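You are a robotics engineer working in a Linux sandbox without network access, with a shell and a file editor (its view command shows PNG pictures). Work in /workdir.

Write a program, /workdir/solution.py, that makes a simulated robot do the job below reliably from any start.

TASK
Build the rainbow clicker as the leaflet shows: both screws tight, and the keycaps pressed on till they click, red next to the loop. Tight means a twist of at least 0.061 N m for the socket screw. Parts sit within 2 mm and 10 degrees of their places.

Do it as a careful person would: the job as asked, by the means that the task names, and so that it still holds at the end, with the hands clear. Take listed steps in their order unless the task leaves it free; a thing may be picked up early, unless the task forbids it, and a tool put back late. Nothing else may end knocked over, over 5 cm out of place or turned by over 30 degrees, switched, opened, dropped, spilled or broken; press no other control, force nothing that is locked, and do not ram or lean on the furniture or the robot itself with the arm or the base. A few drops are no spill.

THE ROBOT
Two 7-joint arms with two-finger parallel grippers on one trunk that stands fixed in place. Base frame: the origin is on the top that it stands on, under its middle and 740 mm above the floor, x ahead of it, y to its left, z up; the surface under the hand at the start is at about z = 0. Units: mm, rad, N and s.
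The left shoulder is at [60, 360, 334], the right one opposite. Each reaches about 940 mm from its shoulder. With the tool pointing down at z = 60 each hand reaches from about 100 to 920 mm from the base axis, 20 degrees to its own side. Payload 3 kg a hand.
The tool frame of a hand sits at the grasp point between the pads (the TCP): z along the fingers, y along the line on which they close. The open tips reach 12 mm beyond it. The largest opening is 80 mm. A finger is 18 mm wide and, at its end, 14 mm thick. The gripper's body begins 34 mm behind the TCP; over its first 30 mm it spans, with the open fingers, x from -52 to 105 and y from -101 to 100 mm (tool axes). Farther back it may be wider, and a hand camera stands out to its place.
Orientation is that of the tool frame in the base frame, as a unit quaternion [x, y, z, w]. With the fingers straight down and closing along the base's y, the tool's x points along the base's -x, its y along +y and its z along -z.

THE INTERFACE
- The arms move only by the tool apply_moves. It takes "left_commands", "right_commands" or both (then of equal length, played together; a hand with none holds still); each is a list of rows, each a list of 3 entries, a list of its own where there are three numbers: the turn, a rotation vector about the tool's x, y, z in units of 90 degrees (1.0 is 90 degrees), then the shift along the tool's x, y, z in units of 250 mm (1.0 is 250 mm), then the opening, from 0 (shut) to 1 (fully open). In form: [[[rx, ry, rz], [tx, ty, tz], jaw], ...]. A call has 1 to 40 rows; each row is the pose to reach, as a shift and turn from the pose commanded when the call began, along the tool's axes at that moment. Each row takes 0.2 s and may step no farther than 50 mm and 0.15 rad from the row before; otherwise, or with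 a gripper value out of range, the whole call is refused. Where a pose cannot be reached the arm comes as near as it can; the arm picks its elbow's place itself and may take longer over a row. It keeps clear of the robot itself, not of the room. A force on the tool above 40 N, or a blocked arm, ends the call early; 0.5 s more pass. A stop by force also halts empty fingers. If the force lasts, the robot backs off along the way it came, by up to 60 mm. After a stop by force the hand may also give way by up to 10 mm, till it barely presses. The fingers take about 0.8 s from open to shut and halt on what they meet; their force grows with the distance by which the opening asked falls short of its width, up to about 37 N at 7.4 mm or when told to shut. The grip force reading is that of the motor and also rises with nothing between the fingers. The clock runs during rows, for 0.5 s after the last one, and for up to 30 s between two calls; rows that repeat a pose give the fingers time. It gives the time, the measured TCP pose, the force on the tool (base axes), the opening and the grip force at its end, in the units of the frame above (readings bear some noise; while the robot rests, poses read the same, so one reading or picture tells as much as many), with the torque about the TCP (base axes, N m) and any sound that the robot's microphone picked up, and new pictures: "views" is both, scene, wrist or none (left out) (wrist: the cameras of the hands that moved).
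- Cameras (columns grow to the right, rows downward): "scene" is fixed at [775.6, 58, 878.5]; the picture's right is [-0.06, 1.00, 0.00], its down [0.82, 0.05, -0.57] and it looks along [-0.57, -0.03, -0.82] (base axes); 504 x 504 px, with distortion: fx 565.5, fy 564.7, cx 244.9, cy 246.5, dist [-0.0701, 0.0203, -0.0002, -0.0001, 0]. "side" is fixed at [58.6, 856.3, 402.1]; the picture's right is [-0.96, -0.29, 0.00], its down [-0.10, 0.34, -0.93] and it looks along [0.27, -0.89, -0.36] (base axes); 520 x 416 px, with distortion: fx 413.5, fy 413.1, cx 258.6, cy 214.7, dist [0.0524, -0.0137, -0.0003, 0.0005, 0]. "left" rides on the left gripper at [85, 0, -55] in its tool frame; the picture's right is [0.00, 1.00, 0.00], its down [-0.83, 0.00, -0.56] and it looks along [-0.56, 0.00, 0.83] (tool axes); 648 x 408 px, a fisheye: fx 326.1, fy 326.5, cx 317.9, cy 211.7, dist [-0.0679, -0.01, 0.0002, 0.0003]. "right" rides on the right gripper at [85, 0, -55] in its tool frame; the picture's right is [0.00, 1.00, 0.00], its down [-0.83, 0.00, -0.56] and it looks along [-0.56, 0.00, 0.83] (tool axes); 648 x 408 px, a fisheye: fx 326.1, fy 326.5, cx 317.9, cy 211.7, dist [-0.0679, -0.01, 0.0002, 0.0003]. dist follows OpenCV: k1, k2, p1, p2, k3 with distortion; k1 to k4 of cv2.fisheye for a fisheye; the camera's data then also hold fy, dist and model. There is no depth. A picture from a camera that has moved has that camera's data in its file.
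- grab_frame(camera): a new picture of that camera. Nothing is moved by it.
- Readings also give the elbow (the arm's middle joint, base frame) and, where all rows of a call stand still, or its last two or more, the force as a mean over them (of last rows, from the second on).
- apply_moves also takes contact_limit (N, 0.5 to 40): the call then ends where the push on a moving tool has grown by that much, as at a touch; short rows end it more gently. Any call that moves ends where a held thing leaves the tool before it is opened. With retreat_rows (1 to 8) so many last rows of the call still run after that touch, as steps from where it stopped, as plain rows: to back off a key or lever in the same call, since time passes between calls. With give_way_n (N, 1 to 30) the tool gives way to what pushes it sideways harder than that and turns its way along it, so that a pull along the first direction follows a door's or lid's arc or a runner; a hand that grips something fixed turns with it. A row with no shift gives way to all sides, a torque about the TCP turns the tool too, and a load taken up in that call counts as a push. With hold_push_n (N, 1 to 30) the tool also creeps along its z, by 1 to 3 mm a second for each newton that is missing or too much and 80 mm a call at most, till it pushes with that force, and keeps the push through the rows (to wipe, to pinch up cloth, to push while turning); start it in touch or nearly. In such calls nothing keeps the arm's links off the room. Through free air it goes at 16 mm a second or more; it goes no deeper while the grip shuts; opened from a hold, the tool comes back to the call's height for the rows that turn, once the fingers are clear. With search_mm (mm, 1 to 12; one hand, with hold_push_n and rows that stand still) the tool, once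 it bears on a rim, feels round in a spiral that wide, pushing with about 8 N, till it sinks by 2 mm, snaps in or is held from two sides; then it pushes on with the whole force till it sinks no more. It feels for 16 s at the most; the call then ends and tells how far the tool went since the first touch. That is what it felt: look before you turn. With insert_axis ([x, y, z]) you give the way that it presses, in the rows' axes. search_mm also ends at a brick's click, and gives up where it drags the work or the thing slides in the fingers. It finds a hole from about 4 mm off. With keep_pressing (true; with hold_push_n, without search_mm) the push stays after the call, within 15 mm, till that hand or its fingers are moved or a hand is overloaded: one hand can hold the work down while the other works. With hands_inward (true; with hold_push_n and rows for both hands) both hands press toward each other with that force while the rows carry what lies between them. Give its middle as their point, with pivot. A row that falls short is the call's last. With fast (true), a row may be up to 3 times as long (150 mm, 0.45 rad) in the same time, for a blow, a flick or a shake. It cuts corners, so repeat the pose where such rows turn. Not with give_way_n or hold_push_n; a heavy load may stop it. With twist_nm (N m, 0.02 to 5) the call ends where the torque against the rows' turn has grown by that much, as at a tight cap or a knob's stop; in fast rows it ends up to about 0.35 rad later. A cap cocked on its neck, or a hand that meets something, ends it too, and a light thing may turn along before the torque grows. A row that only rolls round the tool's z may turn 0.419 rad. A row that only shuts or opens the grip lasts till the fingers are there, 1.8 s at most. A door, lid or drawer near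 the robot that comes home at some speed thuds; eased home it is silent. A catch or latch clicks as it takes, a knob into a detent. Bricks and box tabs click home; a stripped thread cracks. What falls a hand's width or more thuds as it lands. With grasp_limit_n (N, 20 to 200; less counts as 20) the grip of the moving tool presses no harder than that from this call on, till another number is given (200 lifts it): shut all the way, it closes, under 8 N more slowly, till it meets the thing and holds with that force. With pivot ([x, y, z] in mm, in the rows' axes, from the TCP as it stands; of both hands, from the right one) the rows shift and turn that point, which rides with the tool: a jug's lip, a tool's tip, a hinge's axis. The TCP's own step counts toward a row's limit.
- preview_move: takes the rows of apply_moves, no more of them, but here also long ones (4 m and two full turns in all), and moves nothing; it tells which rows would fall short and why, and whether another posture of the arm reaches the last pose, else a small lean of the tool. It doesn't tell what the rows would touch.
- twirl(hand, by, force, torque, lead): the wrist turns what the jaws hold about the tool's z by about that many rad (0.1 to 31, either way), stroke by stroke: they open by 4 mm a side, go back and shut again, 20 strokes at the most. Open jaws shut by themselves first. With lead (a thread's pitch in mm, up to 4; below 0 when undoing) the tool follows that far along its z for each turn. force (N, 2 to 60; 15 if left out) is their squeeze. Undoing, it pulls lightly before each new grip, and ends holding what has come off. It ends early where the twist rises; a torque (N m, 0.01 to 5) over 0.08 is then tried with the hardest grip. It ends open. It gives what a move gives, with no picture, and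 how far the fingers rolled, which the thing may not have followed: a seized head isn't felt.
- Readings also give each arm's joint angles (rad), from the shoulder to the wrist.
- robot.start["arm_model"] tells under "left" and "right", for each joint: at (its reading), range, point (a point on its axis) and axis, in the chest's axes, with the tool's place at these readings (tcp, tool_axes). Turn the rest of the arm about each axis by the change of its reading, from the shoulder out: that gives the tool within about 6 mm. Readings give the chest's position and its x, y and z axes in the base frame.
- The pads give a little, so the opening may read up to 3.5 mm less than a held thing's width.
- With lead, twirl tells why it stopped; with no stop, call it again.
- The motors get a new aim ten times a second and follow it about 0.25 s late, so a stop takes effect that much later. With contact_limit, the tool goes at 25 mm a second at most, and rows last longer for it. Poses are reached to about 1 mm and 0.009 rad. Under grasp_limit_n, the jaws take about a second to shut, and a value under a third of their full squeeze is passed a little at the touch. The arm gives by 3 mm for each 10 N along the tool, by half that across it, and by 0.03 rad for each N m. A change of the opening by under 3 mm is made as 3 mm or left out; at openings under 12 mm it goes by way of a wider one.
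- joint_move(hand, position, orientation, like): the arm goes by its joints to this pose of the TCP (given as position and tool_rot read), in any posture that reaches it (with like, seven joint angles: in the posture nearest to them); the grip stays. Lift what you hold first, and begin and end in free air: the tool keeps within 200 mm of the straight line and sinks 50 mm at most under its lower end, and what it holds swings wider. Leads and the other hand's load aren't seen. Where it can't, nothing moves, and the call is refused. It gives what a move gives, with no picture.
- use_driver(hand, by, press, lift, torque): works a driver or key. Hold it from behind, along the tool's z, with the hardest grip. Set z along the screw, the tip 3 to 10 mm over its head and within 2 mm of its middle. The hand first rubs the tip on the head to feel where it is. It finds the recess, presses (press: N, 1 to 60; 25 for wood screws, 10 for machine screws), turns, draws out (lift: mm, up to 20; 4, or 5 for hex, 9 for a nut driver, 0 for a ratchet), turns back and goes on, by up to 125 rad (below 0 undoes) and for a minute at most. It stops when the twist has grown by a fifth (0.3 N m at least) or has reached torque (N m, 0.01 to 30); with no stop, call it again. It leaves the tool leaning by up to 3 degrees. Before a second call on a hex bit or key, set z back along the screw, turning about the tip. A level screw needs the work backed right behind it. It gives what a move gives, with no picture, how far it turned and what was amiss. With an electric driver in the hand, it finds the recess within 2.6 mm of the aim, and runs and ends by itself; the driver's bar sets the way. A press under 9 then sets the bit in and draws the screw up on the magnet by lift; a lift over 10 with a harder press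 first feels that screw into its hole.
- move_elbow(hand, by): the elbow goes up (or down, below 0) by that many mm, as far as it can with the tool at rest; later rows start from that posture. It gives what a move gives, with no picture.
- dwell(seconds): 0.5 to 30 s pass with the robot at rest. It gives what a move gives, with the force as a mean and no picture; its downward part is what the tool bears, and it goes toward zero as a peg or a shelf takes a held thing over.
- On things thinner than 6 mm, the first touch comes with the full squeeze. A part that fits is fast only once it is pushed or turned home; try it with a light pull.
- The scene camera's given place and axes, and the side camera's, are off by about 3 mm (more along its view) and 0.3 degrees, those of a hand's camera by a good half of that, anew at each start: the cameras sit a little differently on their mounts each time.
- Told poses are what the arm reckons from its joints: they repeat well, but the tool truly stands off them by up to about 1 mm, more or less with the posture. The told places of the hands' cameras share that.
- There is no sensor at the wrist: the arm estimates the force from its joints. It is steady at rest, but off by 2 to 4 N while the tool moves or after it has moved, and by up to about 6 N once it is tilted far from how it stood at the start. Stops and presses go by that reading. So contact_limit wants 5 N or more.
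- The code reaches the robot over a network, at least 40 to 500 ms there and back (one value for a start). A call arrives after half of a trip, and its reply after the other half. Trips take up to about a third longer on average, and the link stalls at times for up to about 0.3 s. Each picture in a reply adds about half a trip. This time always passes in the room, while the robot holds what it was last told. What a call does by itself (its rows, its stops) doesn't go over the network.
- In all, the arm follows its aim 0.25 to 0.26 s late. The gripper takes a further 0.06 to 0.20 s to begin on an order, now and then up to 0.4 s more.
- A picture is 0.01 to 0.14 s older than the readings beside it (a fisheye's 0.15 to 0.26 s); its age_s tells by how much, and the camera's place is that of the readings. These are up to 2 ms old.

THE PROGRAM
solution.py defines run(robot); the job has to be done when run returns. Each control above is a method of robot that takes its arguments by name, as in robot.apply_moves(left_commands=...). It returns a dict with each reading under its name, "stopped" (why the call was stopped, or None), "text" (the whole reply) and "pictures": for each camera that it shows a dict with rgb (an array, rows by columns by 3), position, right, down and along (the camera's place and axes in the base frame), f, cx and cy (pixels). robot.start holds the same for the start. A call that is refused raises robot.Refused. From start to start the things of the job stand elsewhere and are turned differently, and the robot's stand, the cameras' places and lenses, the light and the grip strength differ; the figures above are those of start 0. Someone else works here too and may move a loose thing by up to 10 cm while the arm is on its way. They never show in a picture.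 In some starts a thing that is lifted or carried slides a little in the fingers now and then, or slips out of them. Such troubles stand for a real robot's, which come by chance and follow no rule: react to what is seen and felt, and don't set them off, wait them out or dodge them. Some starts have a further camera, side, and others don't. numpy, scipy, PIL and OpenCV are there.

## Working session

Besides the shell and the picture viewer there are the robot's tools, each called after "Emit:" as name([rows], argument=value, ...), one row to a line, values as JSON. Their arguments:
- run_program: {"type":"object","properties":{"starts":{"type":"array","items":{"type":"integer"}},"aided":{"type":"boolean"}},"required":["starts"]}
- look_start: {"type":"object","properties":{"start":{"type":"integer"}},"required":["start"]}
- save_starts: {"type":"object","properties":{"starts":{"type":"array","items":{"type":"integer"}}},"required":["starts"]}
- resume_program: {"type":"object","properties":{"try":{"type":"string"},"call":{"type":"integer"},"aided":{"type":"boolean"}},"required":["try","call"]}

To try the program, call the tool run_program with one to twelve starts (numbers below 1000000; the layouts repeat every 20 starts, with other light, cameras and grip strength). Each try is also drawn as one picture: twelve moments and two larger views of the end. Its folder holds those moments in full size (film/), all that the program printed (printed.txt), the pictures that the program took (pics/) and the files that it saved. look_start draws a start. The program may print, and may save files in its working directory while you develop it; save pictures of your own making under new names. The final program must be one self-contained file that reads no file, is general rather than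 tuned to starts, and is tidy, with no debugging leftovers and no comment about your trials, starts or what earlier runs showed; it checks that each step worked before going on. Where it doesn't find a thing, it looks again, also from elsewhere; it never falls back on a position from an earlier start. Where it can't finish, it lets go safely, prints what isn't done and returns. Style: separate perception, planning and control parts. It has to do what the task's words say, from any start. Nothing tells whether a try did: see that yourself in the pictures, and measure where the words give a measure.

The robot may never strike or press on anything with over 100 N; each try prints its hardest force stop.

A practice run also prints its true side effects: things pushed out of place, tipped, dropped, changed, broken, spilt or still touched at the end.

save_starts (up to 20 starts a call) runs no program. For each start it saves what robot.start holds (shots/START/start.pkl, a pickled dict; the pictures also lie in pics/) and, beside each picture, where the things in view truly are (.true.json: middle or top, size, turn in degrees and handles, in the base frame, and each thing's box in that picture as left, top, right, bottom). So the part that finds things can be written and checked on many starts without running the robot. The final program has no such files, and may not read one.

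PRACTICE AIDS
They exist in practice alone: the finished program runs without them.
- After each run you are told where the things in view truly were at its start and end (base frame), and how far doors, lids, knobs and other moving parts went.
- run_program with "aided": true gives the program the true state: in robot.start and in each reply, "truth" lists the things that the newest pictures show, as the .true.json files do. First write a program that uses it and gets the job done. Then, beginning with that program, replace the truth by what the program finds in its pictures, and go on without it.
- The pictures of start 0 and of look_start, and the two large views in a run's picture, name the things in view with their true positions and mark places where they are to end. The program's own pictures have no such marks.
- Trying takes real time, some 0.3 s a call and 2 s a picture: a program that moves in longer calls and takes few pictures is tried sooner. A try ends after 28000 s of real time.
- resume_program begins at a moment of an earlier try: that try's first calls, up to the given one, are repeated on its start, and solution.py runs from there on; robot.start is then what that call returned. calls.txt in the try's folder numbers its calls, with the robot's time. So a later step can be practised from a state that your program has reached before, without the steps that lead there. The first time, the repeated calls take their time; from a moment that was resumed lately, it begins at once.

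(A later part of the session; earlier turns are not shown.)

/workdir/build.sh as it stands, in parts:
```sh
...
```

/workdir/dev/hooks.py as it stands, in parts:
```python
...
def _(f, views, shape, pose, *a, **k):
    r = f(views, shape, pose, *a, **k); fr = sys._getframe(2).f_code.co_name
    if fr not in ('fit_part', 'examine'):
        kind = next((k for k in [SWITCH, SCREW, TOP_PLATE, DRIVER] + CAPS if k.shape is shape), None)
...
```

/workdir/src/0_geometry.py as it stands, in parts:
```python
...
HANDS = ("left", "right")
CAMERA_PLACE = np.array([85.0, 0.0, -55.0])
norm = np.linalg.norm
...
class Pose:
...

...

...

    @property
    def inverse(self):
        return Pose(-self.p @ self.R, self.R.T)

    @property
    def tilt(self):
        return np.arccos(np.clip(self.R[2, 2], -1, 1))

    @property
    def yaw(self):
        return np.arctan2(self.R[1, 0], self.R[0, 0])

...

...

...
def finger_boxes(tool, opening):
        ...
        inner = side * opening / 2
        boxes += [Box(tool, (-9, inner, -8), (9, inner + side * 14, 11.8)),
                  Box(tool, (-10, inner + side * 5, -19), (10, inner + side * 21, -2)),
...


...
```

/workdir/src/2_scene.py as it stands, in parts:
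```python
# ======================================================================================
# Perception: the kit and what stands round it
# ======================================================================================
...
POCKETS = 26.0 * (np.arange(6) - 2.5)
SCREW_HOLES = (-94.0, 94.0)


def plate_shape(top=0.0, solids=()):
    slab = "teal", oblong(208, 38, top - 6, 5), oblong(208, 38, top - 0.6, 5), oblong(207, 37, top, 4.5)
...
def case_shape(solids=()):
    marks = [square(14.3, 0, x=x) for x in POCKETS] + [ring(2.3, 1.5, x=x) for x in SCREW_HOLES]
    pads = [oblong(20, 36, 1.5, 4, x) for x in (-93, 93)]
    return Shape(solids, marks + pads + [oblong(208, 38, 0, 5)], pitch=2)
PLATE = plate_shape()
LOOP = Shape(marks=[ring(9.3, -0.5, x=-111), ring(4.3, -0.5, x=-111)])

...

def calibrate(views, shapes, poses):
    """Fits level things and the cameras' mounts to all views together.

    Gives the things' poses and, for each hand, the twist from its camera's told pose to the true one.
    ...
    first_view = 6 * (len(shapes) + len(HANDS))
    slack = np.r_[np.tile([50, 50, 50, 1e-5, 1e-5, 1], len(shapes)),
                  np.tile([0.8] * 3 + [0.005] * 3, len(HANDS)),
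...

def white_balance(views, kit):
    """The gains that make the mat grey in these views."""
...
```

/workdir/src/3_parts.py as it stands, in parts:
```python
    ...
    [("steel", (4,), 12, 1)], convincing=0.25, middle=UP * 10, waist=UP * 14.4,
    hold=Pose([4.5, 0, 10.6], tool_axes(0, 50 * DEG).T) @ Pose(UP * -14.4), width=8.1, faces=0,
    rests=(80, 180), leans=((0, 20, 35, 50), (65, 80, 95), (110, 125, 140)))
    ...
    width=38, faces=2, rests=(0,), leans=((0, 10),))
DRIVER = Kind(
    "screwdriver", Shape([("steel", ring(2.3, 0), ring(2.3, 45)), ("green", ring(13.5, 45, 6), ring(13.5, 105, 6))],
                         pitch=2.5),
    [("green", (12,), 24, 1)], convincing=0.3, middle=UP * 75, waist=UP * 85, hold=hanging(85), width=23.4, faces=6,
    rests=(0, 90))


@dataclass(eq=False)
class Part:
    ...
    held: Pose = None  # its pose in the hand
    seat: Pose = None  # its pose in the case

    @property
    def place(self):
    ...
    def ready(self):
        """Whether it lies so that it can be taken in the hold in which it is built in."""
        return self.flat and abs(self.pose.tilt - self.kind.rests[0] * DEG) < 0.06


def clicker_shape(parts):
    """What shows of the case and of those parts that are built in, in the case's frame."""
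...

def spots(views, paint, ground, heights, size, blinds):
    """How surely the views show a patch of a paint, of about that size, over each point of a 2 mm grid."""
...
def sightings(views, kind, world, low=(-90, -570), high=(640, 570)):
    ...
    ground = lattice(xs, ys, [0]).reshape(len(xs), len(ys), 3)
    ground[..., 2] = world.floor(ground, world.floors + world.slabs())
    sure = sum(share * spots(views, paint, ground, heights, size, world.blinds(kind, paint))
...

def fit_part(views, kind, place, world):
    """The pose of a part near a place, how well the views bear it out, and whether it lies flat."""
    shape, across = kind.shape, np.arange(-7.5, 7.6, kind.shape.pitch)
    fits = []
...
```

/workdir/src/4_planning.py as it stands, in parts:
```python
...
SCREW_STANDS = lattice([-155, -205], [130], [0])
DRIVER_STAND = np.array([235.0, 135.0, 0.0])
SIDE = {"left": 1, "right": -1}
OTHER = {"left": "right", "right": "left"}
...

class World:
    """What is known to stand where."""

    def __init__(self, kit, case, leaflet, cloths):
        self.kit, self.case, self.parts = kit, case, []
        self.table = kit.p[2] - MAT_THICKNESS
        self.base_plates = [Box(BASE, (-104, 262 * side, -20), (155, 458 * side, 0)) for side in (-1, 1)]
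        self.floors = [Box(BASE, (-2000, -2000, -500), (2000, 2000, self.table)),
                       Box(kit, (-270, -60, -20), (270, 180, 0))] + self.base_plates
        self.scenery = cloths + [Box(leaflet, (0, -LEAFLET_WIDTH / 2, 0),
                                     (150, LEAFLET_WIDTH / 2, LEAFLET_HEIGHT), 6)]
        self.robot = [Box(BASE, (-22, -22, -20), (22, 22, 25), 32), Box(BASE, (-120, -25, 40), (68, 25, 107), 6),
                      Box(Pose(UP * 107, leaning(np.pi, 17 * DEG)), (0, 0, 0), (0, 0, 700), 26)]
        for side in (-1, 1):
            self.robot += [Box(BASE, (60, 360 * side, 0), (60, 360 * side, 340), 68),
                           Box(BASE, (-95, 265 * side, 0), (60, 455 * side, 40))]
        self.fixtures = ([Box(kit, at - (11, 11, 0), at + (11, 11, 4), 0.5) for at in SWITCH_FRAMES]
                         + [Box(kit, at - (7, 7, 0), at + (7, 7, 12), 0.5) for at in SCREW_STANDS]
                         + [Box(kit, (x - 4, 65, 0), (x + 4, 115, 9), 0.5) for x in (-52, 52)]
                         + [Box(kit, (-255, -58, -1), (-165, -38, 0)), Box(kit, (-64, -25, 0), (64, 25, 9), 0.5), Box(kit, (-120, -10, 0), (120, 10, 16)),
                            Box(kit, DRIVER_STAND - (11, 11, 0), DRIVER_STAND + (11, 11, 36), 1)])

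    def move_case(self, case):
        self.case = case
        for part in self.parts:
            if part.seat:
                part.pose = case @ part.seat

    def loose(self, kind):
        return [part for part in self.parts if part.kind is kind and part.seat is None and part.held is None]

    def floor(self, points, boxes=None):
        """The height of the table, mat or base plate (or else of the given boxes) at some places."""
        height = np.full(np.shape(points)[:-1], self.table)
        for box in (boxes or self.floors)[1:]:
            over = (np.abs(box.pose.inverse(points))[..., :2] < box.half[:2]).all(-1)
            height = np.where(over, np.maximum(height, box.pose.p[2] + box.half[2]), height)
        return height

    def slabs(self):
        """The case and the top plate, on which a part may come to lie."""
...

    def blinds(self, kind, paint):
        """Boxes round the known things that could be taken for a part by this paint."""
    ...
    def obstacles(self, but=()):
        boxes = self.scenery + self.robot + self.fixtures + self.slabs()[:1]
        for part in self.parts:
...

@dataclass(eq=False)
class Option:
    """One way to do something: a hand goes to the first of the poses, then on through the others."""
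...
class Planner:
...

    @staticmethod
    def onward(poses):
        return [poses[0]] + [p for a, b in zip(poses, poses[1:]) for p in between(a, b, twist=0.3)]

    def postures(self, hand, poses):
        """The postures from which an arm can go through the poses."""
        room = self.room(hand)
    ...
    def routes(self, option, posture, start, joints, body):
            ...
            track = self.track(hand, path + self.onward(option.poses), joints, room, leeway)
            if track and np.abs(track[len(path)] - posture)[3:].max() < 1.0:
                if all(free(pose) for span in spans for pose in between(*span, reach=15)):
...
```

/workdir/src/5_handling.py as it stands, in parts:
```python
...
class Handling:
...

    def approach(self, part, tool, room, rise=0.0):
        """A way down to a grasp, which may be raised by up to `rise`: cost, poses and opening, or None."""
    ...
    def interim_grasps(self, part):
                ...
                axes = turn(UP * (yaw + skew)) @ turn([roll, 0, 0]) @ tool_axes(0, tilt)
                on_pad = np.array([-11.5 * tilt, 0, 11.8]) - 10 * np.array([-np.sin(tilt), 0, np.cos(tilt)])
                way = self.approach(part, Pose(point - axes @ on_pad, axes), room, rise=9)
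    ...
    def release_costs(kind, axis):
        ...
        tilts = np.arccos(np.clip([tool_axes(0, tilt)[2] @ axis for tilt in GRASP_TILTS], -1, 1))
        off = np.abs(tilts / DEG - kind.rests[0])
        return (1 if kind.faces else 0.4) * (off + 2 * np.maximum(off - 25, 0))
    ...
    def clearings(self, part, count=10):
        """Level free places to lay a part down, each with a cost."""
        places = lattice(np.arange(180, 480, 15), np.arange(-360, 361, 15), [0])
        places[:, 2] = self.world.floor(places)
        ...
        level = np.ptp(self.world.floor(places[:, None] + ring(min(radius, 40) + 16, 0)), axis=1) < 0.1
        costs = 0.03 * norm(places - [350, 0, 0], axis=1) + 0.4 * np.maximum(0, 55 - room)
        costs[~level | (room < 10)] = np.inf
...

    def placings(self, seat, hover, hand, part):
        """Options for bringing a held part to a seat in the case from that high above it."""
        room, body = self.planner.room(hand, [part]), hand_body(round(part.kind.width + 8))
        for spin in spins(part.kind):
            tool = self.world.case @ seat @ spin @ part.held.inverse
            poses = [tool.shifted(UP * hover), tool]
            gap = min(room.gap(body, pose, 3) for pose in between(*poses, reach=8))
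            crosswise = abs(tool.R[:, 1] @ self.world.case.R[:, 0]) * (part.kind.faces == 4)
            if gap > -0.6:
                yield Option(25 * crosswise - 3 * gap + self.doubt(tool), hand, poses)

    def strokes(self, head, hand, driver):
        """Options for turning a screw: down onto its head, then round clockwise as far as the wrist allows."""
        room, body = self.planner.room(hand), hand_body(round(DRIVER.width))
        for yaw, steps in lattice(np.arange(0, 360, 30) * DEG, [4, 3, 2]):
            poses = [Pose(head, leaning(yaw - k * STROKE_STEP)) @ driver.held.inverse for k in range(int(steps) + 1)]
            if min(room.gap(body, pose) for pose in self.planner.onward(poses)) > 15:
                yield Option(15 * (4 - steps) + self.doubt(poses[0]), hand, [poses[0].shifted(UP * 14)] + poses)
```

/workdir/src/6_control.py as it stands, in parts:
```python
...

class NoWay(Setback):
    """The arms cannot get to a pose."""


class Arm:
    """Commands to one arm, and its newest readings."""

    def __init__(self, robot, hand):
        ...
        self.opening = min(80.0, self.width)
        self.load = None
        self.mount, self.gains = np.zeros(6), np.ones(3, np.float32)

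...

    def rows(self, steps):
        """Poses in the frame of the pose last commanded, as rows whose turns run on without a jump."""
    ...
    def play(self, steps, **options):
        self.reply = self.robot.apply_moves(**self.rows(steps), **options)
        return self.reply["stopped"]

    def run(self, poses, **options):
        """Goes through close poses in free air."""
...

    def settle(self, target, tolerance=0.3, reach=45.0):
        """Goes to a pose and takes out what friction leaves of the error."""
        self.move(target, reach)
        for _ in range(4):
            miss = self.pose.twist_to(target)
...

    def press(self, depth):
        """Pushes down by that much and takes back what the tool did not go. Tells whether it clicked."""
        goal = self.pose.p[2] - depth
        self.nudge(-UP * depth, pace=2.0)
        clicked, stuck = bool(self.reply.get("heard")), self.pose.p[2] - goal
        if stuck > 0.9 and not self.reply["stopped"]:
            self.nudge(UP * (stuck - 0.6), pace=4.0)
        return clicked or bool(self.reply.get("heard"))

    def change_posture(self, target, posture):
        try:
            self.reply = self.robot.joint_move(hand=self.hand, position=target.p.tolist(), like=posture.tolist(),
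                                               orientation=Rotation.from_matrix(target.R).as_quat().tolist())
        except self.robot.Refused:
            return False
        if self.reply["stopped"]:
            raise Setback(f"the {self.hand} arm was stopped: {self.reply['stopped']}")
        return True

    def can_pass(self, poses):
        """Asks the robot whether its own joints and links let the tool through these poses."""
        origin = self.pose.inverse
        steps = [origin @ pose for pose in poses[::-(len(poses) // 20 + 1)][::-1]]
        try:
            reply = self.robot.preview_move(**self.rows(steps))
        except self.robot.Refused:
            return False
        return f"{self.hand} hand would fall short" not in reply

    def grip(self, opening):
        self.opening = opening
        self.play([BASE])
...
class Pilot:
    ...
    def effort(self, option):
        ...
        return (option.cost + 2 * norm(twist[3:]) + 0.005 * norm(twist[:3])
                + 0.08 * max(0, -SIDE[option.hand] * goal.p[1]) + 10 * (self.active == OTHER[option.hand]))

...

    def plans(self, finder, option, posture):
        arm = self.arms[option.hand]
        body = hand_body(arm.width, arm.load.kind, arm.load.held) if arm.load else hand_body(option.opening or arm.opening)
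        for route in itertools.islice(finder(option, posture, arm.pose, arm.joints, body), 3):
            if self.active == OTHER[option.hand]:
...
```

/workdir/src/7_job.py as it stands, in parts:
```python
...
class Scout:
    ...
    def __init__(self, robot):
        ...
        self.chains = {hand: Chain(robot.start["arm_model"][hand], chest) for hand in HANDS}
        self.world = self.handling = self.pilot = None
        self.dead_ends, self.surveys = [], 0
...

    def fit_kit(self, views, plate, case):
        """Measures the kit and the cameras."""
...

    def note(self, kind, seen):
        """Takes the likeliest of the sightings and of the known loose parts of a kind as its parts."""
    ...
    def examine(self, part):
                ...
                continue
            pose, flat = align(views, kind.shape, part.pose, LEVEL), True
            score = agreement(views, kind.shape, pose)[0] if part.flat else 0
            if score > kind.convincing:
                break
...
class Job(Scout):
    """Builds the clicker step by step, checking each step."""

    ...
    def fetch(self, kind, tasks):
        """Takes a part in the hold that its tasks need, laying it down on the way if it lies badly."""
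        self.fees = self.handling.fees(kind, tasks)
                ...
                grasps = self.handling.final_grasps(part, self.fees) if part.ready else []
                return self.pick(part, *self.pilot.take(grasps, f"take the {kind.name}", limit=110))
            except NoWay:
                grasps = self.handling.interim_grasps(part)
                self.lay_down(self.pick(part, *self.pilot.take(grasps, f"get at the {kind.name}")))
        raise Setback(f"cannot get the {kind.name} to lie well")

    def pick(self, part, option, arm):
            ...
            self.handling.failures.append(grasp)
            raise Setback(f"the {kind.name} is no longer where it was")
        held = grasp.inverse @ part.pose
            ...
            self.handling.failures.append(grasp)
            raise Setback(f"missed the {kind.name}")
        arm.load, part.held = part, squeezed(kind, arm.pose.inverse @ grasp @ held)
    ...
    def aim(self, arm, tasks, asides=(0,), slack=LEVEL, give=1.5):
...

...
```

```bash
cd /workdir && cp -r src /tmp/src_bak1 && cat > /tmp/e.py <<'EOF'
exec(open('dev/ed.py').read())
rep("pads = [oblong(20, 36, 1.5, 4, x) for x in (-93, 93)]","pads = [oblong(16, 34, 1.5, 3, x) for x in SCREW_HOLES]")
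rep('''def calibrate(views, shapes, poses):
    """Fits level things and the cameras' mounts to all views together.
''','''def calibrate(views, shapes, poses, height_slack):
    """Fits level things, whose heights may be off by so much, and the cameras' mounts to all views together.
''')
rep("np.tile([50, 50, 50, 1e-5, 1e-5, 1], len(shapes))","np.tile([50, 50, height_slack, 1e-5, 1e-5, 1], len(shapes))")
rep('''def white_balance(views, kit):''','''def loop_side(views, case):
    """The sign of the case's x at the end that has the loop."""
    return max((-1, 1), key=lambda side: edge_share(views, LOOP, case @ Pose([111 * side, 0, 0])))


def white_balance(views, kit):''')
rep("LOOP = Shape(marks=[ring(9.3, -0.5, x=-111), ring(4.3, -0.5, x=-111)])",
'''LOOP = Shape(marks=[ring(9.3, -0.5), ring(4.3, -0.5)])
HOLDER = Shape([("black", square(22, 0), square(22, HOLDER_HEIGHT))], [ring(3, HOLDER_HEIGHT)])''')
rep("SCREW_HOLES = (-94.0, 94.0)\n","SCREW_HOLES = (-94.0, 94.0)\nHOLDER_PLACE = np.array([235.0, 135.0, 0.0])\nHOLDER_HEIGHT = 36.0\n")
rep("DRIVER_STAND = np.array([235.0, 135.0, 0.0])\n","")
span('DRIVER = Kind(','@dataclass(eq=False)\nclass Part','''DRIVER = Kind(
    "screwdriver",
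    Shape([("steel", ring(1.9, 0), ring(2, 45)), ("green", ring(7.5, 45), ring(13.5, 56, 6), ring(13.5, 105, 6))]),
    [("green", (12,), 24, 1)], convincing=0.3, middle=UP * 75, waist=UP * 85, hold=hanging(85), width=23.4, faces=6,
    rests=(0, 90))


''')
rep('''    seat: Pose = None  # its pose in the case
''','''    seat: Pose = None  # its pose in the case
    misses: int = 0  # how often its use has failed since it was last taken
''')
rep('''        return self.flat and abs(self.pose.tilt - self.kind.rests[0] * DEG) < 0.06
''','''        return self.kind is TOP_PLATE or (self.flat and abs(self.pose.tilt - self.kind.rests[0] * DEG) < 0.06)
''')
span('def clicker_shape(parts):','def spots(','''def standing_out(kind, seat, surface):
    """The solids of a part in a seat, as far as they stand above a surface."""
    return [(paint, np.maximum(seat(corners), [-np.inf, -np.inf, surface]))
            for paint, corners in kind.shape.solids if seat(corners)[:, 2].max() > surface + 0.5]


def clicker_shape(parts, surface):
    """What shows of the case and of those parts that are built in, in the case's frame."""
    solids = [solid for part in parts if part.seat for solid in standing_out(part.kind, part.seat, surface)]
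    return plate_shape(surface, solids) if surface else case_shape(solids)


''')
rep('''def fit_part(views, kind, place, world):
    """The pose of a part near a place, how well the views bear it out, and whether it lies flat."""
''','''def refit(views, kind, pose):
    """The pose of a part that should be about where it is expected, and how well the views bear it out."""
    if kind is TOP_PLATE:
        pose = align(views, PLATE, sweep(views, PLATE, pose), LEVEL)
        return pose, edge_share(views, PLATE, pose) - 0.2
    pose = align(views, kind.shape, pose, LEVEL)
    return pose, agreement(views, kind.shape, pose)[0]


def fit_plate(views, floor):
    """The pose of the top plate wherever it has come to lie, and how well the views bear it out."""
    poses = filter(None, [spot_plate(views, floor + height) for height in (6, 10, 15, 22)])
    poses = [align(views, PLATE, sweep(views, PLATE, pose), FREE, (8, 6, 4, 3, 2, 2)) for pose in poses]
    return max([refit(views, TOP_PLATE, pose) for pose in poses], key=lambda fit: fit[1], default=(None, 0))


def fit_part(views, kind, place, world):
    """The pose of a part near a place, how well the views bear it out, and whether it lies flat."""
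    if kind is TOP_PLATE:
        return *fit_plate(views, world.floor(place)), True
''')
span('class World:','    def loose(self','''class World:
    """What is known to stand where."""

    def __init__(self, kit, leaflet, cloths):
        self.kit, self.case, self.parts = kit, kit.shifted(UP * CASE_HEIGHT), []
        self.table = kit.p[2] - MAT_THICKNESS
        self.base_plates = [Box(BASE, (-104, 262 * side, -20), (155, 458 * side, 0)) for side in (-1, 1)]
        self.scenery = cloths + [Box(leaflet, (0, -LEAFLET_WIDTH / 2, 0),
                                     (150, LEAFLET_WIDTH / 2, LEAFLET_HEIGHT), 6)]
        self.robot = [Box(BASE, (-22, -22, -20), (22, 22, 25), 32), Box(BASE, (-120, -25, 40), (68, 25, 107), 6),
                      Box(Pose(UP * 107, leaning(np.pi, 17 * DEG)), (0, 0, 0), (0, 0, 700), 26)]
        for side in (-1, 1):
            self.robot += [Box(BASE, (60, 360 * side, 0), (60, 360 * side, 340), 68),
                           Box(BASE, (-95, 265 * side, 0), (60, 455 * side, 40))]
        self.move_kit(kit)

    def move_kit(self, kit):
        """Puts the mat, with all that is on it, somewhere else."""
        for part in self.parts:
            if self.floors[1].distance(part.pose.p) < 16:
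                part.pose = kit @ self.kit.inverse @ part.pose
        self.kit, self.holder = kit, kit @ Pose(HOLDER_PLACE)
        self.floors = [Box(BASE, (-2000, -2000, -500), (2000, 2000, self.table)),
                       Box(kit, (-270, -60, -20), (270, 180, 0))] + self.base_plates
        self.fixtures = ([Box(kit, at - (11, 11, 0), at + (11, 11, 4), 0.5) for at in SWITCH_FRAMES]
                         + [Box(kit, at - (7, 7, 0), at + (7, 7, 12), 0.5) for at in SCREW_STANDS]
                         + [Box(kit, (x - 4, 65, 0), (x + 4, 115, 9), 0.5) for x in (-52, 52)]
                         + [Box(kit, (-255, -58, -1), (-165, -38, 0)), Box(kit, (-64, -25, 0), (64, 25, 9), 0.5),
                            Box(kit, (-120, -10, 0), (120, 10, CASE_HEIGHT)),
                            Box(self.holder, (-11, -11, 0), (11, 11, HOLDER_HEIGHT), 1)])

    def move_case(self, case):
        """Takes note of a new measurement of the case; if that is well off, the mat has slid."""
        ends = lattice(SCREW_HOLES, [0], [0])
        if norm((case(ends) - self.kit(ends))[:, :2], axis=1).max() > 3:
            self.move_kit(case.shifted(-UP * CASE_HEIGHT))
        self.case = case
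        for part in self.parts:
            if part.seat:
                part.pose = case @ part.seat

    @property
    def surface(self):
        """How far the top of the clicker's body, as built so far, lies above that of the case."""
        return PLATE_SEAT * any(part.seat for part in self.parts if part.kind is TOP_PLATE)

    @property
    def body(self):
        return Box(self.case, (-104, -19, -CASE_HEIGHT), (104, 19, self.surface))

''')
span('    def floor(self, points, boxes=None):','    def blinds(','''    def floor(self, points, more=()):
        """The height of the table, the mat, a base plate, the clicker or some more boxes at some places."""
        height = np.full(np.shape(points)[:-1], self.table)
        for box in [*self.floors[1:], self.body, *more]:
            over = (np.abs(box.pose.inverse(points))[..., :2] < box.half[:2]).all(-1)
            height = np.where(over, np.maximum(height, box.pose.p[2] + box.half[2]), height)
        return height

''')
rep("world.floor(ground, world.floors + world.slabs())","world.floor(ground, [TOP_PLATE.boxes(plate.pose)[0] for plate in world.loose(TOP_PLATE)])")
rep("self.fixtures + self.slabs()[:1]","self.fixtures + [self.body]")
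rep("if track and np.abs(track[len(path)] - posture)[3:].max() < 1.0:","if track and np.abs(track[len(path)] - posture)[2:].max() < 1.1:")
rep("places = lattice(np.arange(180, 480, 15), np.arange(-360, 361, 15), [0])","places = lattice(np.arange(210, 480, 15), np.arange(-360, 361, 15), [0])")
rep("0.03 * norm(places - [350, 0, 0], axis=1) + 0.4 * np.maximum(0, 55 - room)","norm((places - [350, 0, 0]) * [0.07, 0.02, 0], axis=1) + 0.4 * np.maximum(0, 45 - room)")
span('    @staticmethod\n    def release_costs','        off = np.abs(','''    @staticmethod
    def release_costs(kind, axis):
        """For each tilt of the hand, the cost of letting go of a part whose axis lies so in it."""
        tilts = np.arange(-45, 61, 15) * DEG if kind is DRIVER else GRASP_TILTS
        tilts = np.arccos(np.clip([tool_axes(0, tilt)[2] @ axis for tilt in tilts], -1, 1))
''')
span('    def placings(self',None,'''    def placings(self, seat, hover, hand, part):
        """Options for bringing a held part to a seat in the case from that high above it."""
        room, body = self.planner.room(hand, [part]), hand_body(round(part.kind.width + 8))
        for spin in spins(part.kind):
            tool = self.world.case @ seat @ spin @ part.held.inverse
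            poses = [tool.shifted(UP * hover), tool]
            gap = min(room.gap(body, pose, 3) for pose in between(*poses, reach=8))
            crosswise = abs(tool.R[:, 1] @ self.world.case.R[:, 0]) * (part.kind.faces == 4)
            if gap > -0.6:
                yield Option(25 * crosswise - 3 * gap + self.doubt(tool), hand, poses)

    def homings(self, home, hover, hand, part):
        """Options for putting a held part back where it belongs, if possible turned as it was."""
        for option in self.placings(self.world.case.inverse @ home, hover, hand, part):
            option.cost += 100 * (norm(home.twist_to(option.poses[1] @ part.held)[3:]) > 0.1)
            yield option

    def strokes(self, socket, hand, driver):
        """Options for turning a screw: down into its socket, then round clockwise as far as the wrist allows."""
        room, body, tip = self.planner.room(hand), hand_body(round(DRIVER.width)), self.world.case(socket)
        for yaw, steps in lattice(np.arange(0, 360, 30) * DEG, [4, 3, 2]):
            poses = [Pose(tip, leaning(yaw - k * STROKE_STEP)) @ driver.held.inverse for k in range(int(steps) + 1)]
            if min(room.gap(body, pose) for pose in self.planner.onward(poses)) > 15:
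                yield Option(20 * (4 - steps) + self.doubt(poses[0]), hand, [poses[0].shifted(UP * 18)] + poses)


''')
# control
rep('''class NoWay(Setback):
    """The arms cannot get to a pose."""
''','''class NoWay(Setback):
    """The arms cannot get to a pose."""


class BadHold(Setback):
    """A part does not sit in the fingers as it should."""
''')
rep('''        self.load = None
        self.mount''','''        self.load, self.clicks = None, 0
        self.mount''')
span('    @property\n    def lift(self):','    def rows(','''    @property
    def twist(self):
        """The torque against a clockwise turn, as seen from above."""
        return self.reading("torque")[2]

    @property
    def lowest(self):
        """The height of the fingers' lowest corner."""
        return min(box.points()[:, 2].min() for box in finger_boxes(self.pose, self.width))

''')
rep('''        return self.reply["stopped"]

    def run(''','''        self.clicks += any(sound in str(self.reply.get("heard")) for sound in ("snap", "click"))
        return self.reply["stopped"]

    def run(''')
span('    def settle(self','        for _ in range(4):','''    def settle(self, target, tolerance=0.3):
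        """Goes to a pose, slowly at the end, and takes out what friction leaves of the error."""
        way = target.p - self.pose.p
        near = target.shifted(-way * min(1, 3.9 / (norm(way) + 1e-9)))
        self.run(between(self.pose, near, reach=8) + between(near, target, reach=1.4))
''')
span('    def press(self, depth):','    def change_posture(self, target','''    def press(self, depth):
        """Pushes down lightly by that much and takes back what the tool did not go."""
        goal = self.pose.p[2] - depth
        if not self.nudge(-UP * depth, pace=max(1.5, depth / 12), contact_limit=20):
            self.ease(goal)

    def ease(self, commanded):
        """Takes the load off a tool that was sent down to a height and did not get there."""
        stuck = self.pose.p[2] - commanded
        if stuck > 0.9:
            self.nudge(UP * (stuck - 0.6), pace=4.0)

    def press_till_click(self):
        """Pushes down harder and harder, up to about 35 N. Tells whether it clicked."""
        commanded, clicks = self.pose.p[2], self.clicks
        for step in (4, 2.5, 2.5, 2, 1.5):
            commanded -= step
            if self.nudge(-UP * step, pace=1.5):
                return self.clicks > clicks
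            if self.clicks > clicks or norm(self.reading("contact_force")) > 33:
                break
        self.ease(commanded)
        return self.clicks > clicks

    def spin(self, tip, angle, pace=0.44, **options):
        """Turns the tool clockwise about the upright line through a point of its frame."""
        down = -UP @ self.pose.R
        turns = [turn(down * a) for a in np.linspace(0, angle, int(abs(angle) / pace) + 2)[1:]]
        return self.play([Pose(tip - R @ tip, R) for R in turns], fast=True, **options)

''')
rep('''0.08 * max(0, -SIDE[option.hand] * goal.p[1])''','''0.11 * max(0, -SIDE[option.hand] * goal.p[1])''')
span('    def plans(self, finder','        for route in itertools.islice(finder','''    def clear_fingers(self, arm, opening):
        """Raises an empty hand till its fingers are free to move to another opening."""
        room = self.planner.room(arm.hand)
        bodies = [hand_body(round(width)) for width in np.linspace(arm.width, opening, 4)]
        for rise in range(0, 121, 15):
            if all(room.gap(body, arm.pose.shifted(UP * rise), 3) >= 3 for body in bodies):
                return rise and arm.nudge(UP * rise, pace=15)

    def plans(self, finder, option, posture):
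        arm = self.arms[option.hand]
        if arm.load:
            body = hand_body(arm.width, arm.load.kind, arm.load.held)
        else:
            body = hand_body(option.opening or arm.opening)
            self.clear_fingers(arm, option.opening or arm.opening)
''')
# scout
span('    def fit_kit(self','    def note(self','''    def fit_kit(self, views, plate, case, height_slack):
        """Measures the kit and the cameras; gives the kit's frame and the top plate's pose."""
        (plate, case), mounts = calibrate(views, [PLATE, case_shape()], [plate, case], height_slack)
        kit = Pose([*case.p[:2], (case.p[2] - CASE_HEIGHT + plate.p[2] - PLATE_REST[2]) / 2], leaning(case.yaw))
        for hand, arm in self.arms.items():
            own = [view for view in views if view.hand == hand]
            arm.mount, arm.gains = mounts[hand], arm.gains * white_balance(own, kit)
            for view in own:
                arm.corrected(view)
        return kit, Pose([*plate.p[:2], kit.p[2] + PLATE_REST[2]], plate.R)

    def furnish(self, world, plate, views, active):
        """Takes up a new model of the room, with the parts that the views show."""
        world.parts = [Part(TOP_PLATE, plate, measured=True, flat=True), Part(DRIVER, world.holder, flat=True)]
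        planner = Planner(self.chains, world)
        self.world, self.handling, self.pilot = world, Handling(planner), Pilot(self.arms, planner, active)
        for kind in STOCK:
            self.note(kind, sightings(views, kind, world))

    def feel_case(self, hand):
        """How much higher than it looks a hand feels the top of the case to be."""
        option, arm = self.pilot.take(self.handling.touches(self.world.case.p, [hand], 12.0), "touch the case")
        arm.settle(option.poses[1].shifted(UP * 3), tolerance=1)
        arm.press(6)
        error = arm.lowest - self.world.case.p[2]
        arm.nudge(UP * 25)
        return error

    def learn_table(self):
        views = self.first_survey()
        plate = spot_plate(views, 18)
        if plate is None:
            raise Setback("cannot find the kit")
        plate = search(views, PLATE, [plate], lattice(*[np.arange(-4, 5)] * 2, np.arange(-8, 9, 2)))[0]
        kit, plate = self.fit_kit(views, plate, plate @ Pose(UP * CASE_HEIGHT - PLATE_REST), 50)
        scenery = find_leaflet(views, kit), find_cloths(views, kit)
        self.furnish(World(kit, *scenery), plate, views, "right")
        for hand in ("right", "left"):
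            for yaw, tilt in np.array([(0, 0), (-80, 10), (0, 40), (90, 0), (170, 10)]) * DEG:
                with suppress(NoWay):
                    views.append(self.view(self.handling.overviews(hand, -SIDE[hand] * yaw, tilt), "the kit"))
        kit, plate = self.fit_kit(views, plate, self.world.case, 50)
        self.world.move_kit(kit)
        self.world.move_case(kit.shifted(UP * CASE_HEIGHT))
        errors = []
        for hand in ("left", "right"):
            with suppress(NoWay):
                errors.append(self.feel_case(hand))
        rise = UP * np.mean([error for error in errors if abs(error) < 2.8] or [0])
        kit, plate = self.fit_kit(views, plate.shifted(rise), self.world.case.shifted(rise), 0.02)
        self.furnish(World(kit, *scenery), plate, views, self.pilot.active)
        self.loop_side = loop_side(views, self.world.case)

''')
rep("self.world = self.handling = self.pilot = None","self.world = self.handling = self.pilot = self.loop_side = None")
rep('''    def approach(self, part, tool''','''    def touches(self, point, hands, opening):
        """Options for setting the fingertips down on a point of the clicker."""
        for hand, quarter in itertools.product(hands, range(4)):
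            tool = Pose(point + UP * FINGERTIP, tool_axes(self.world.case.yaw + quarter * np.pi / 2))
            yield Option(10 * (quarter % 2), hand, [tool.shifted(UP * 25), tool], opening)

    def approach(self, part, tool''')
rep("CAMERA_PLACE = np.array","FINGERTIP = 11.8\nCAMERA_PLACE = np.array")
rep("inner + side * 14, 11.8))","inner + side * 14, FINGERTIP))")
rep("[-11.5 * tilt, 0, 11.8]","[-11.5 * tilt, 0, FINGERTIP]")
rep("hold=Pose([4.5, 0, 10.6]","hold=Pose([4.0, 0, 10.1]")
rep('''            pose, flat = align(views, kind.shape, part.pose, LEVEL), True
            score = agreement(views, kind.shape, pose)[0] if part.flat else 0
''','''            (pose, score), flat = refit(views, kind, part.pose) if part.flat else (None, 0), True
''')
span('''# ======================================================================================
# The job: handling the parts''',None,'')
EOF
python /tmp/e.py && cat > src/8_steps.py <<'EOF'
# ======================================================================================
# The job: taking parts and putting them down
# ======================================================================================

# How far a part may have moved in the fingers, along and about the tool's axes.
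HOLD_SLACK = {TOP_PLATE: (3, 1, 1, 0.02, 0.1, 0.02), SCREW: (1, 0.2, 1, 1e-3, 1e-3, 1e-3),
              DRIVER: (3, 1, 0.1, 0.01, 0.04, 1e-3)}


class Handler(Scout):
    """Takes parts, measures how they sit in the fingers, and puts them down."""

    def __init__(self, robot):
        super().__init__(robot)
        self.fees = dict.fromkeys(HANDS, 0)

    @property
    def loaded(self):
        """The arm that holds a part, if any."""
        return next((arm for arm in self.arms.values() if arm.load), None)

    def fetch(self, kind, tasks):
        """Takes a part in the hold that its tasks need, laying it down on the way if it lies badly."""
        self.fees = self.handling.fees(kind, tasks)
        if self.loaded:
            if self.loaded.load.misses < 2 and self.loaded.hand in self.fees:
                return self.loaded
            self.put_down(self.loaded)
        for _ in range(5):
            part = self.locate(kind)
            try:
                grasps = self.handling.final_grasps(part, self.fees) if part.ready else []
                return self.pick(part, *self.pilot.take(grasps, f"take the {kind.name}", 110 if kind in STOCK else 500))
            except NoWay:
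                grasps = self.handling.interim_grasps(part)
                self.put_down(self.pick(part, *self.pilot.take(grasps, f"get at the {kind.name}")))
        raise Setback(f"cannot get the {kind.name} to lie well")

    def pick(self, part, option, arm):
        kind, (above, grasp) = part.kind, option.poses
        view = arm.look()
        seen, score = refit([view], kind, part.pose)
        if view.sees(part.place) and score < kind.convincing / 2:
            self.handling.failures.append(grasp)
            raise Setback(f"the {kind.name} is no longer where it was")
        if part.ready and grasp.R[2, 2] < -0.99 and kind.faces:
            above, grasp, part.pose = (seen @ part.pose.inverse @ pose for pose in (above, grasp, part.pose))
        arm.move(above)
        arm.settle(grasp)
        if kind is SCREW and part.flat:
            arm.press(2.5)
            part.pose = part.pose.shifted(UP * np.clip(arm.lowest - self.world.floor(part.place), -1.5, 1.5))
            arm.nudge(0.5 * UP)
        arm.grip(0.0)
        part.backing, part.measured, part.flat, part.misses = 2.0, False, False, 0
        if not 0.4 * kind.width < arm.width < option.opening - 3:
            self.handling.failures.append(grasp)
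            raise Setback(f"missed the {kind.name}")
        arm.load, part.held = part, squeezed(kind, arm.pose.inverse @ part.pose)
        arm.move(above, reach=10)
        return arm

    def put_down(self, arm):
        """Frees a hand: the screwdriver goes back in its holder, the plate on its rest, the others on a free spot."""
        part = arm.load
        if part.kind is DRIVER:
            return self.stow(arm)
        if part.kind is TOP_PLATE:
            options = self.handling.homings(self.world.kit @ Pose(PLATE_REST), 30, arm.hand, part)
        else:
            options = self.handling.releases(arm.hand, part, round(arm.width), self.fees)
        option, _ = self.pilot.take(options, f"lay the {part.kind.name} down")
        arm.settle(option.poses[1].shifted(3 * UP), tolerance=1.5)
        arm.press(4)
        return self.let_go(arm)

    def stow(self, arm):
        """Stands the screwdriver in its holder."""
        driver, holder = arm.load, self.world.holder
        option, _ = self.pilot.take(self.handling.homings(holder, HOLDER_HEIGHT + 22, arm.hand, driver), "the holder")
        view = arm.look()
        self.measure_hold(driver, [view])
        holder = align([view], HOLDER, sweep([view], HOLDER, holder, 4.5), LEVEL)
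        self.feel_in(arm, Pose(holder.p, option.poses[1].R @ driver.held.R) @ driver.held.inverse, HOLDER_HEIGHT, 1.5)
        self.let_go(arm, rise=50).flat = True

    def let_go(self, arm, rise=28.0):
        part, arm.load = arm.load, None
        part.pose, part.held = arm.pose @ part.held, None
        arm.grip(max(arm.width + 9, 16))
        arm.nudge(UP * rise)
        return part

    def measure_hold(self, part, views):
        """Measures a held part in the last of some views, and rules it out of them all."""
        kind, view = part.kind, views[-1]
        pose = expected = view.tool @ part.held
        if kind is TOP_PLATE:
            pose = sweep([view], PLATE, pose)
        slack = HOLD_SLACK.get(kind, (3, 1, 0.01, 1e-4, 1e-4, 0.01))
        pose = align([view], kind.shape, pose, slack, axes=view.tool.R)
        far = kind in STOCK and norm(pose.p - expected.p) > 2
        if far or agreement([view], kind.shape, pose)[0] < kind.convincing / 2:
            raise BadHold(f"the {kind.name} has slid in the fingers")
        part.held = view.tool.inverse @ pose
        for view in views:
            view.cover(kind.boxes(view.tool @ part.held, 0.5))

    def feel_in(self, arm, tool, depth, spread):
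        """Lowers the held part by `depth` into its seat, trying a little aside where it meets the rim."""
        mouth = tool.p[2] + depth
        for offset in np.vstack([np.zeros(3), ring(spread, 0, 4)[[0, 2, 1, 3]], ring(2 * spread, 0, 2)]):
            arm.settle(tool.shifted(tool.levelled().R @ offset + UP * (depth + 1.5)))
            for level in sorted({mouth - min(depth, 3), tool.p[2]}, reverse=True):
                arm.press(arm.pose.p[2] - level + 1)
                if arm.pose.p[2] > level + 1.4:
                    break
            else:
                return
            arm.nudge(UP * (mouth + 2 - arm.pose.p[2]))
        self.handling.failures.append(tool)
        raise Setback(f"the {arm.load.kind.name} does not go in")

    def recover(self, setback):
        """Gets the hands off the table after a setback, and takes note of what they have lost."""
        for arm in self.arms.values():
            if arm.load and arm.width > 0.3 * arm.load.kind.width:
                arm.load.misses += 2 if isinstance(setback, (BadHold, NoWay)) else 1
                arm.nudge(UP * 15)
            elif arm.load:
                part = self.let_go(arm, rise=15)
                part.pose = part.kind.standing(part.pose, self.world.floor(part.place))
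            elif arm.pose.p[2] < 150:
                if arm.opening == 0:
                    arm.grip(max(arm.width + 8, 14))
                arm.nudge(UP * 30)


# ======================================================================================
# The job: the steps of the leaflet
# ======================================================================================

# Heights above the top of the case.
SWITCH_SEAT, CAP_SEAT = -5.0, 11.0
LOOSE_SCREW, TIGHT_SCREW = -0.3, -4.5
SOCKET_DEPTH = 3.5
DRIVEN_TIP = TIGHT_SCREW + 16.8 - SOCKET_DEPTH
# The least twist that the arm can tell from its own friction, well above what makes a screw tight (N m).
FIRM_TWIST = 0.25


class Job(Handler):
    """Builds the clicker step by step, checking each step."""

    def measure_case(self, views):
        shape = clicker_shape(self.world.parts, self.world.surface)
        case = align(views, shape, sweep(views, shape, self.world.case), LEVEL, (2, 2, 1.5))
        if edge_share(views, shape, case) < 0.35:
            raise Setback("the case is not where it was")
        self.world.move_case(case)

    def aim(self, arm, tasks, asides=(0,)):
        """Brings the held part over its task and measures both there; gives the tool's poses for the task."""
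        part = arm.load
        option, _ = self.pilot.take(tasks(arm.hand, part), f"bring the {part.kind.name} to its place")
        seats = [self.world.case.inverse @ pose @ part.held for pose in option.poses[1:]]
        views = []
        for aside in asides:
            if aside:
                arm.move(option.poses[0] @ Pose([0, aside, 0]))
            views.append(arm.look())
        self.measure_hold(part, views)
        self.measure_case(views)
        return [self.world.case @ seat @ part.held.inverse for seat in seats]

    def sits(self, views, kind, seat):
        """Whether the views show a part of this kind in a seat."""
        pose = self.world.case @ seat
        if kind is TOP_PLATE:
            seen, score = refit(views, kind, pose)
        else:
            shape = Shape(standing_out(kind, BASE, self.world.surface - seat.p[2]), pitch=kind.shape.pitch)
            seen = align(views, shape, pose, LEVEL)
            score = agreement(views, shape, seen)[0]
        return score > 0.7 * kind.convincing and norm(seen.p - pose.p) < 2

    def confirm(self, arm, seat):
        """Lets go of the held part and checks by eye that it sits in its seat."""
        part = self.let_go(arm)
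        views = [arm.look()]
        while not self.sits(views[-1:], part.kind, seat):
            if len(views) == 4:
                raise Setback(f"the {part.kind.name} does not sit in its place")
            views.append(self.view(self.handling.looks(part.place, views, [part]), f"the {part.kind.name}"))
        part.seat, part.pose = seat, self.world.case @ seat
        self.note(part.kind, [])

    def insert_switch(self, x):
        seat = Pose([x, 0, SWITCH_SEAT])
        tasks = partial(self.handling.placings, seat, 28)
        arm = self.fetch(SWITCH, tasks)
        self.feel_in(arm, *self.aim(arm, tasks), depth=5, spread=1.2)
        self.confirm(arm, seat)

    def mount_plate(self):
        seat = Pose(UP * PLATE_SEAT)
        tasks = partial(self.handling.placings, seat, 26)
        arm = self.fetch(TOP_PLATE, tasks)
        tool, = self.aim(arm, tasks, (-45, 45))
        arm.move(tool.shifted(UP * 20))
        self.feel_in(arm, tool, depth=5, spread=1.2)
        self.confirm(arm, seat)

    def insert_screw(self, x):
        tasks = partial(self.handling.placings, Pose([x, 0, PLATE_SEAT]), 12)
        arm = self.fetch(SCREW, tasks)
        tool, = self.aim(arm, tasks, (10,))
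        arm.move(tool.shifted(UP * 12))
        self.feel_in(arm, tool.shifted(-UP * 3), depth=3, spread=0.7)
        self.confirm(arm, Pose([x, 0, LOOSE_SCREW]))

    def stroke(self, arm, start, angle):
        """Sets the driver in, turns it and comes back. Gives the tip's height and whether the twist got firm."""
        tip = arm.load.held.p
        arm.settle(start, tolerance=0.5)
        arm.nudge(-UP * 7.5, pace=2.5)
        stopped = arm.spin(tip, angle, pace=0.28, twist_nm=FIRM_TWIST)
        if stopped and "twist" not in stopped and "torque" not in stopped:
            raise Setback(f"the {arm.hand} arm was stopped: {stopped}")
        height = self.world.case.inverse(arm.pose(tip))[2]
        if stopped:
            arm.spin(tip, -0.12)
        arm.nudge(UP * 8, pace=4)
        arm.spin(tip, -((start.yaw - arm.pose.yaw + 0.5) % (2 * np.pi) - 0.5))
        return height, bool(stopped)

    def tighten(self, x):
        """Turns a screw till it is down and has twice in a row stopped the driver."""
        tasks = partial(self.handling.strokes, [x, 0, DRIVEN_TIP])
        screw, = [part for part in self.world.parts if part.kind is SCREW and part.seat.p[0] == x]
        arm = self.fetch(DRIVER, tasks)
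        poses = self.aim(arm, tasks)
        heights, firm = [DRIVEN_TIP + screw.seat.p[2] - TIGHT_SCREW], 0
        while firm < 2:
            start = poses[0].shifted(UP * (max(heights[-1], DRIVEN_TIP) + 5 - DRIVEN_TIP))
            height, stopped = self.stroke(arm, start, (len(poses) - 1) * STROKE_STEP)
            heights.append(height)
            firm = (firm + 1) * (stopped and height < DRIVEN_TIP + 1.8)
            patience = 16 // (len(poses) - 1)
            if not firm and len(heights) > patience + 1 and heights[-1 - patience] - height < 0.7:
                self.handling.failures.append(poses[0])
                raise Setback("the screw does not turn")
        screw.seat = Pose([x, 0, TIGHT_SCREW])
        arm.load.misses = 0
        arm.nudge(UP * 20)

    def return_driver(self):
        if self.loaded:
            self.stow(self.loaded)
        driver = self.locate(DRIVER)
        if not driver.ready:
            self.stow(self.pick(driver, *self.pilot.take(self.handling.interim_grasps(driver), "get at the driver")))
            self.return_driver()

    def fit_cap(self, kind):
        seat = Pose([-self.loop_side * POCKETS[CAPS.index(kind)], 0, CAP_SEAT])
        tasks = partial(self.handling.placings, seat, 24)
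        arm = self.fetch(kind, tasks)
        tool, = self.aim(arm, tasks)
        clicks = arm.clicks
        self.feel_in(arm, tool, depth=3, spread=1.0)
        if arm.clicks == clicks and not arm.press_till_click():
            raise Setback(f"the {kind.name} does not click")
        self.confirm(arm, seat)

    def steps(self):
        yield "finding the kit", self.learn_table
        for number, x in enumerate(POCKETS, 1):
            yield f"putting in switch {number}", partial(self.insert_switch, x)
        yield "putting on the top plate", self.mount_plate
        for number, x in enumerate(SCREW_HOLES, 1):
            yield f"putting in screw {number}", partial(self.insert_screw, x)
        for number, x in enumerate(SCREW_HOLES, 1):
            yield f"tightening screw {number}", partial(self.tighten, x)
        yield "putting the screwdriver back", self.return_driver
        for kind in CAPS:
            yield f"pressing on the {kind.name}", partial(self.fit_cap, kind)

    def attempt(self, step, tries=10):
        """Does a step, trying anew after each setback but the last."""
        for remaining in range(tries, 0, -1):
            try:
                return step()
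            except Setback as setback:
                self.recover(setback)
                if remaining == 1:
                    raise

    def withdraw(self):
        """Puts down whatever is still held and takes the hands clear."""
        if self.loaded:
            self.put_down(self.loaded)
        if self.pilot:
            self.pilot.park()

    def build(self):
        steps = list(self.steps())
        try:
            while steps:
                self.attempt(steps[0][1])
                steps.pop(0)
            print("The clicker is built.")
        except Setback as setback:
            print(f"Gave up: {setback}. Not done: {', '.join(name for name, _ in steps)}.")
        try:
            self.attempt(self.withdraw, tries=3)
        except Setback as setback:
            print(f"The hands are not clear: {setback}.")


def run(robot):
    Job(robot).build()
EOF
cat >> dev/hooks.py <<'EOF'
@hook(Scout, 'feel_case')
def _(f, s, hand):
    r = f(s, hand); log('  felt', hand, r, 'case z', s.world.case.p[2]); return r
@hook(None, 'loop_side')
def _(f, views, case):
    log('  loop', [round(edge_share(views, LOOP, case @ Pose([111 * side, 0, 0])), 2) for side in (-1, 1)]); return f(views, case)
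@hook(Arm, 'spin')
def _(f, s, tip, angle, **k):
    c = _S['job'].world.case; a = c.inverse(s.pose(tip)); F = s.reading('contact_force'); y = s.pose.yaw; t = s.twist
    r = f(s, tip, angle, **k)
    if angle > -0.2: log('    spin', a.round(1), F, '->', c.inverse(s.pose(tip)).round(1), s.reading('contact_force'), 'tw', t, s.twist, 'by', (y - s.pose.yaw + .5) % 6.283 - .5)
    return r
EOF
sed -i "s/if fr not in ('fit_part', 'examine'):/fr = sys._getframe(3).f_code.co_name if fr == 'refit' else fr\n    if fr not in ('fit_part', 'examine', '<listcomp>', 'fit_plate'):/" dev/hooks.py
./build.sh dev/hooks.py && cd /tmp && python -c "
import sys;sys.path.insert(0,'/workdir');import solution"; grep -rn "DRIVER_STAND\|slabs\|\.lift\b" /workdir/src; sed -i 's/World(kit,Pose(\*x\[.case.\]),/World(kit,/' /workdir/dev/dv.py; grep -h -i "twist" /workdir/runs/011_start0/log.txt /workdir/runs/011_start0/printed.txt | cut -c1-400 | head
```

```text
2233 solution.py
```

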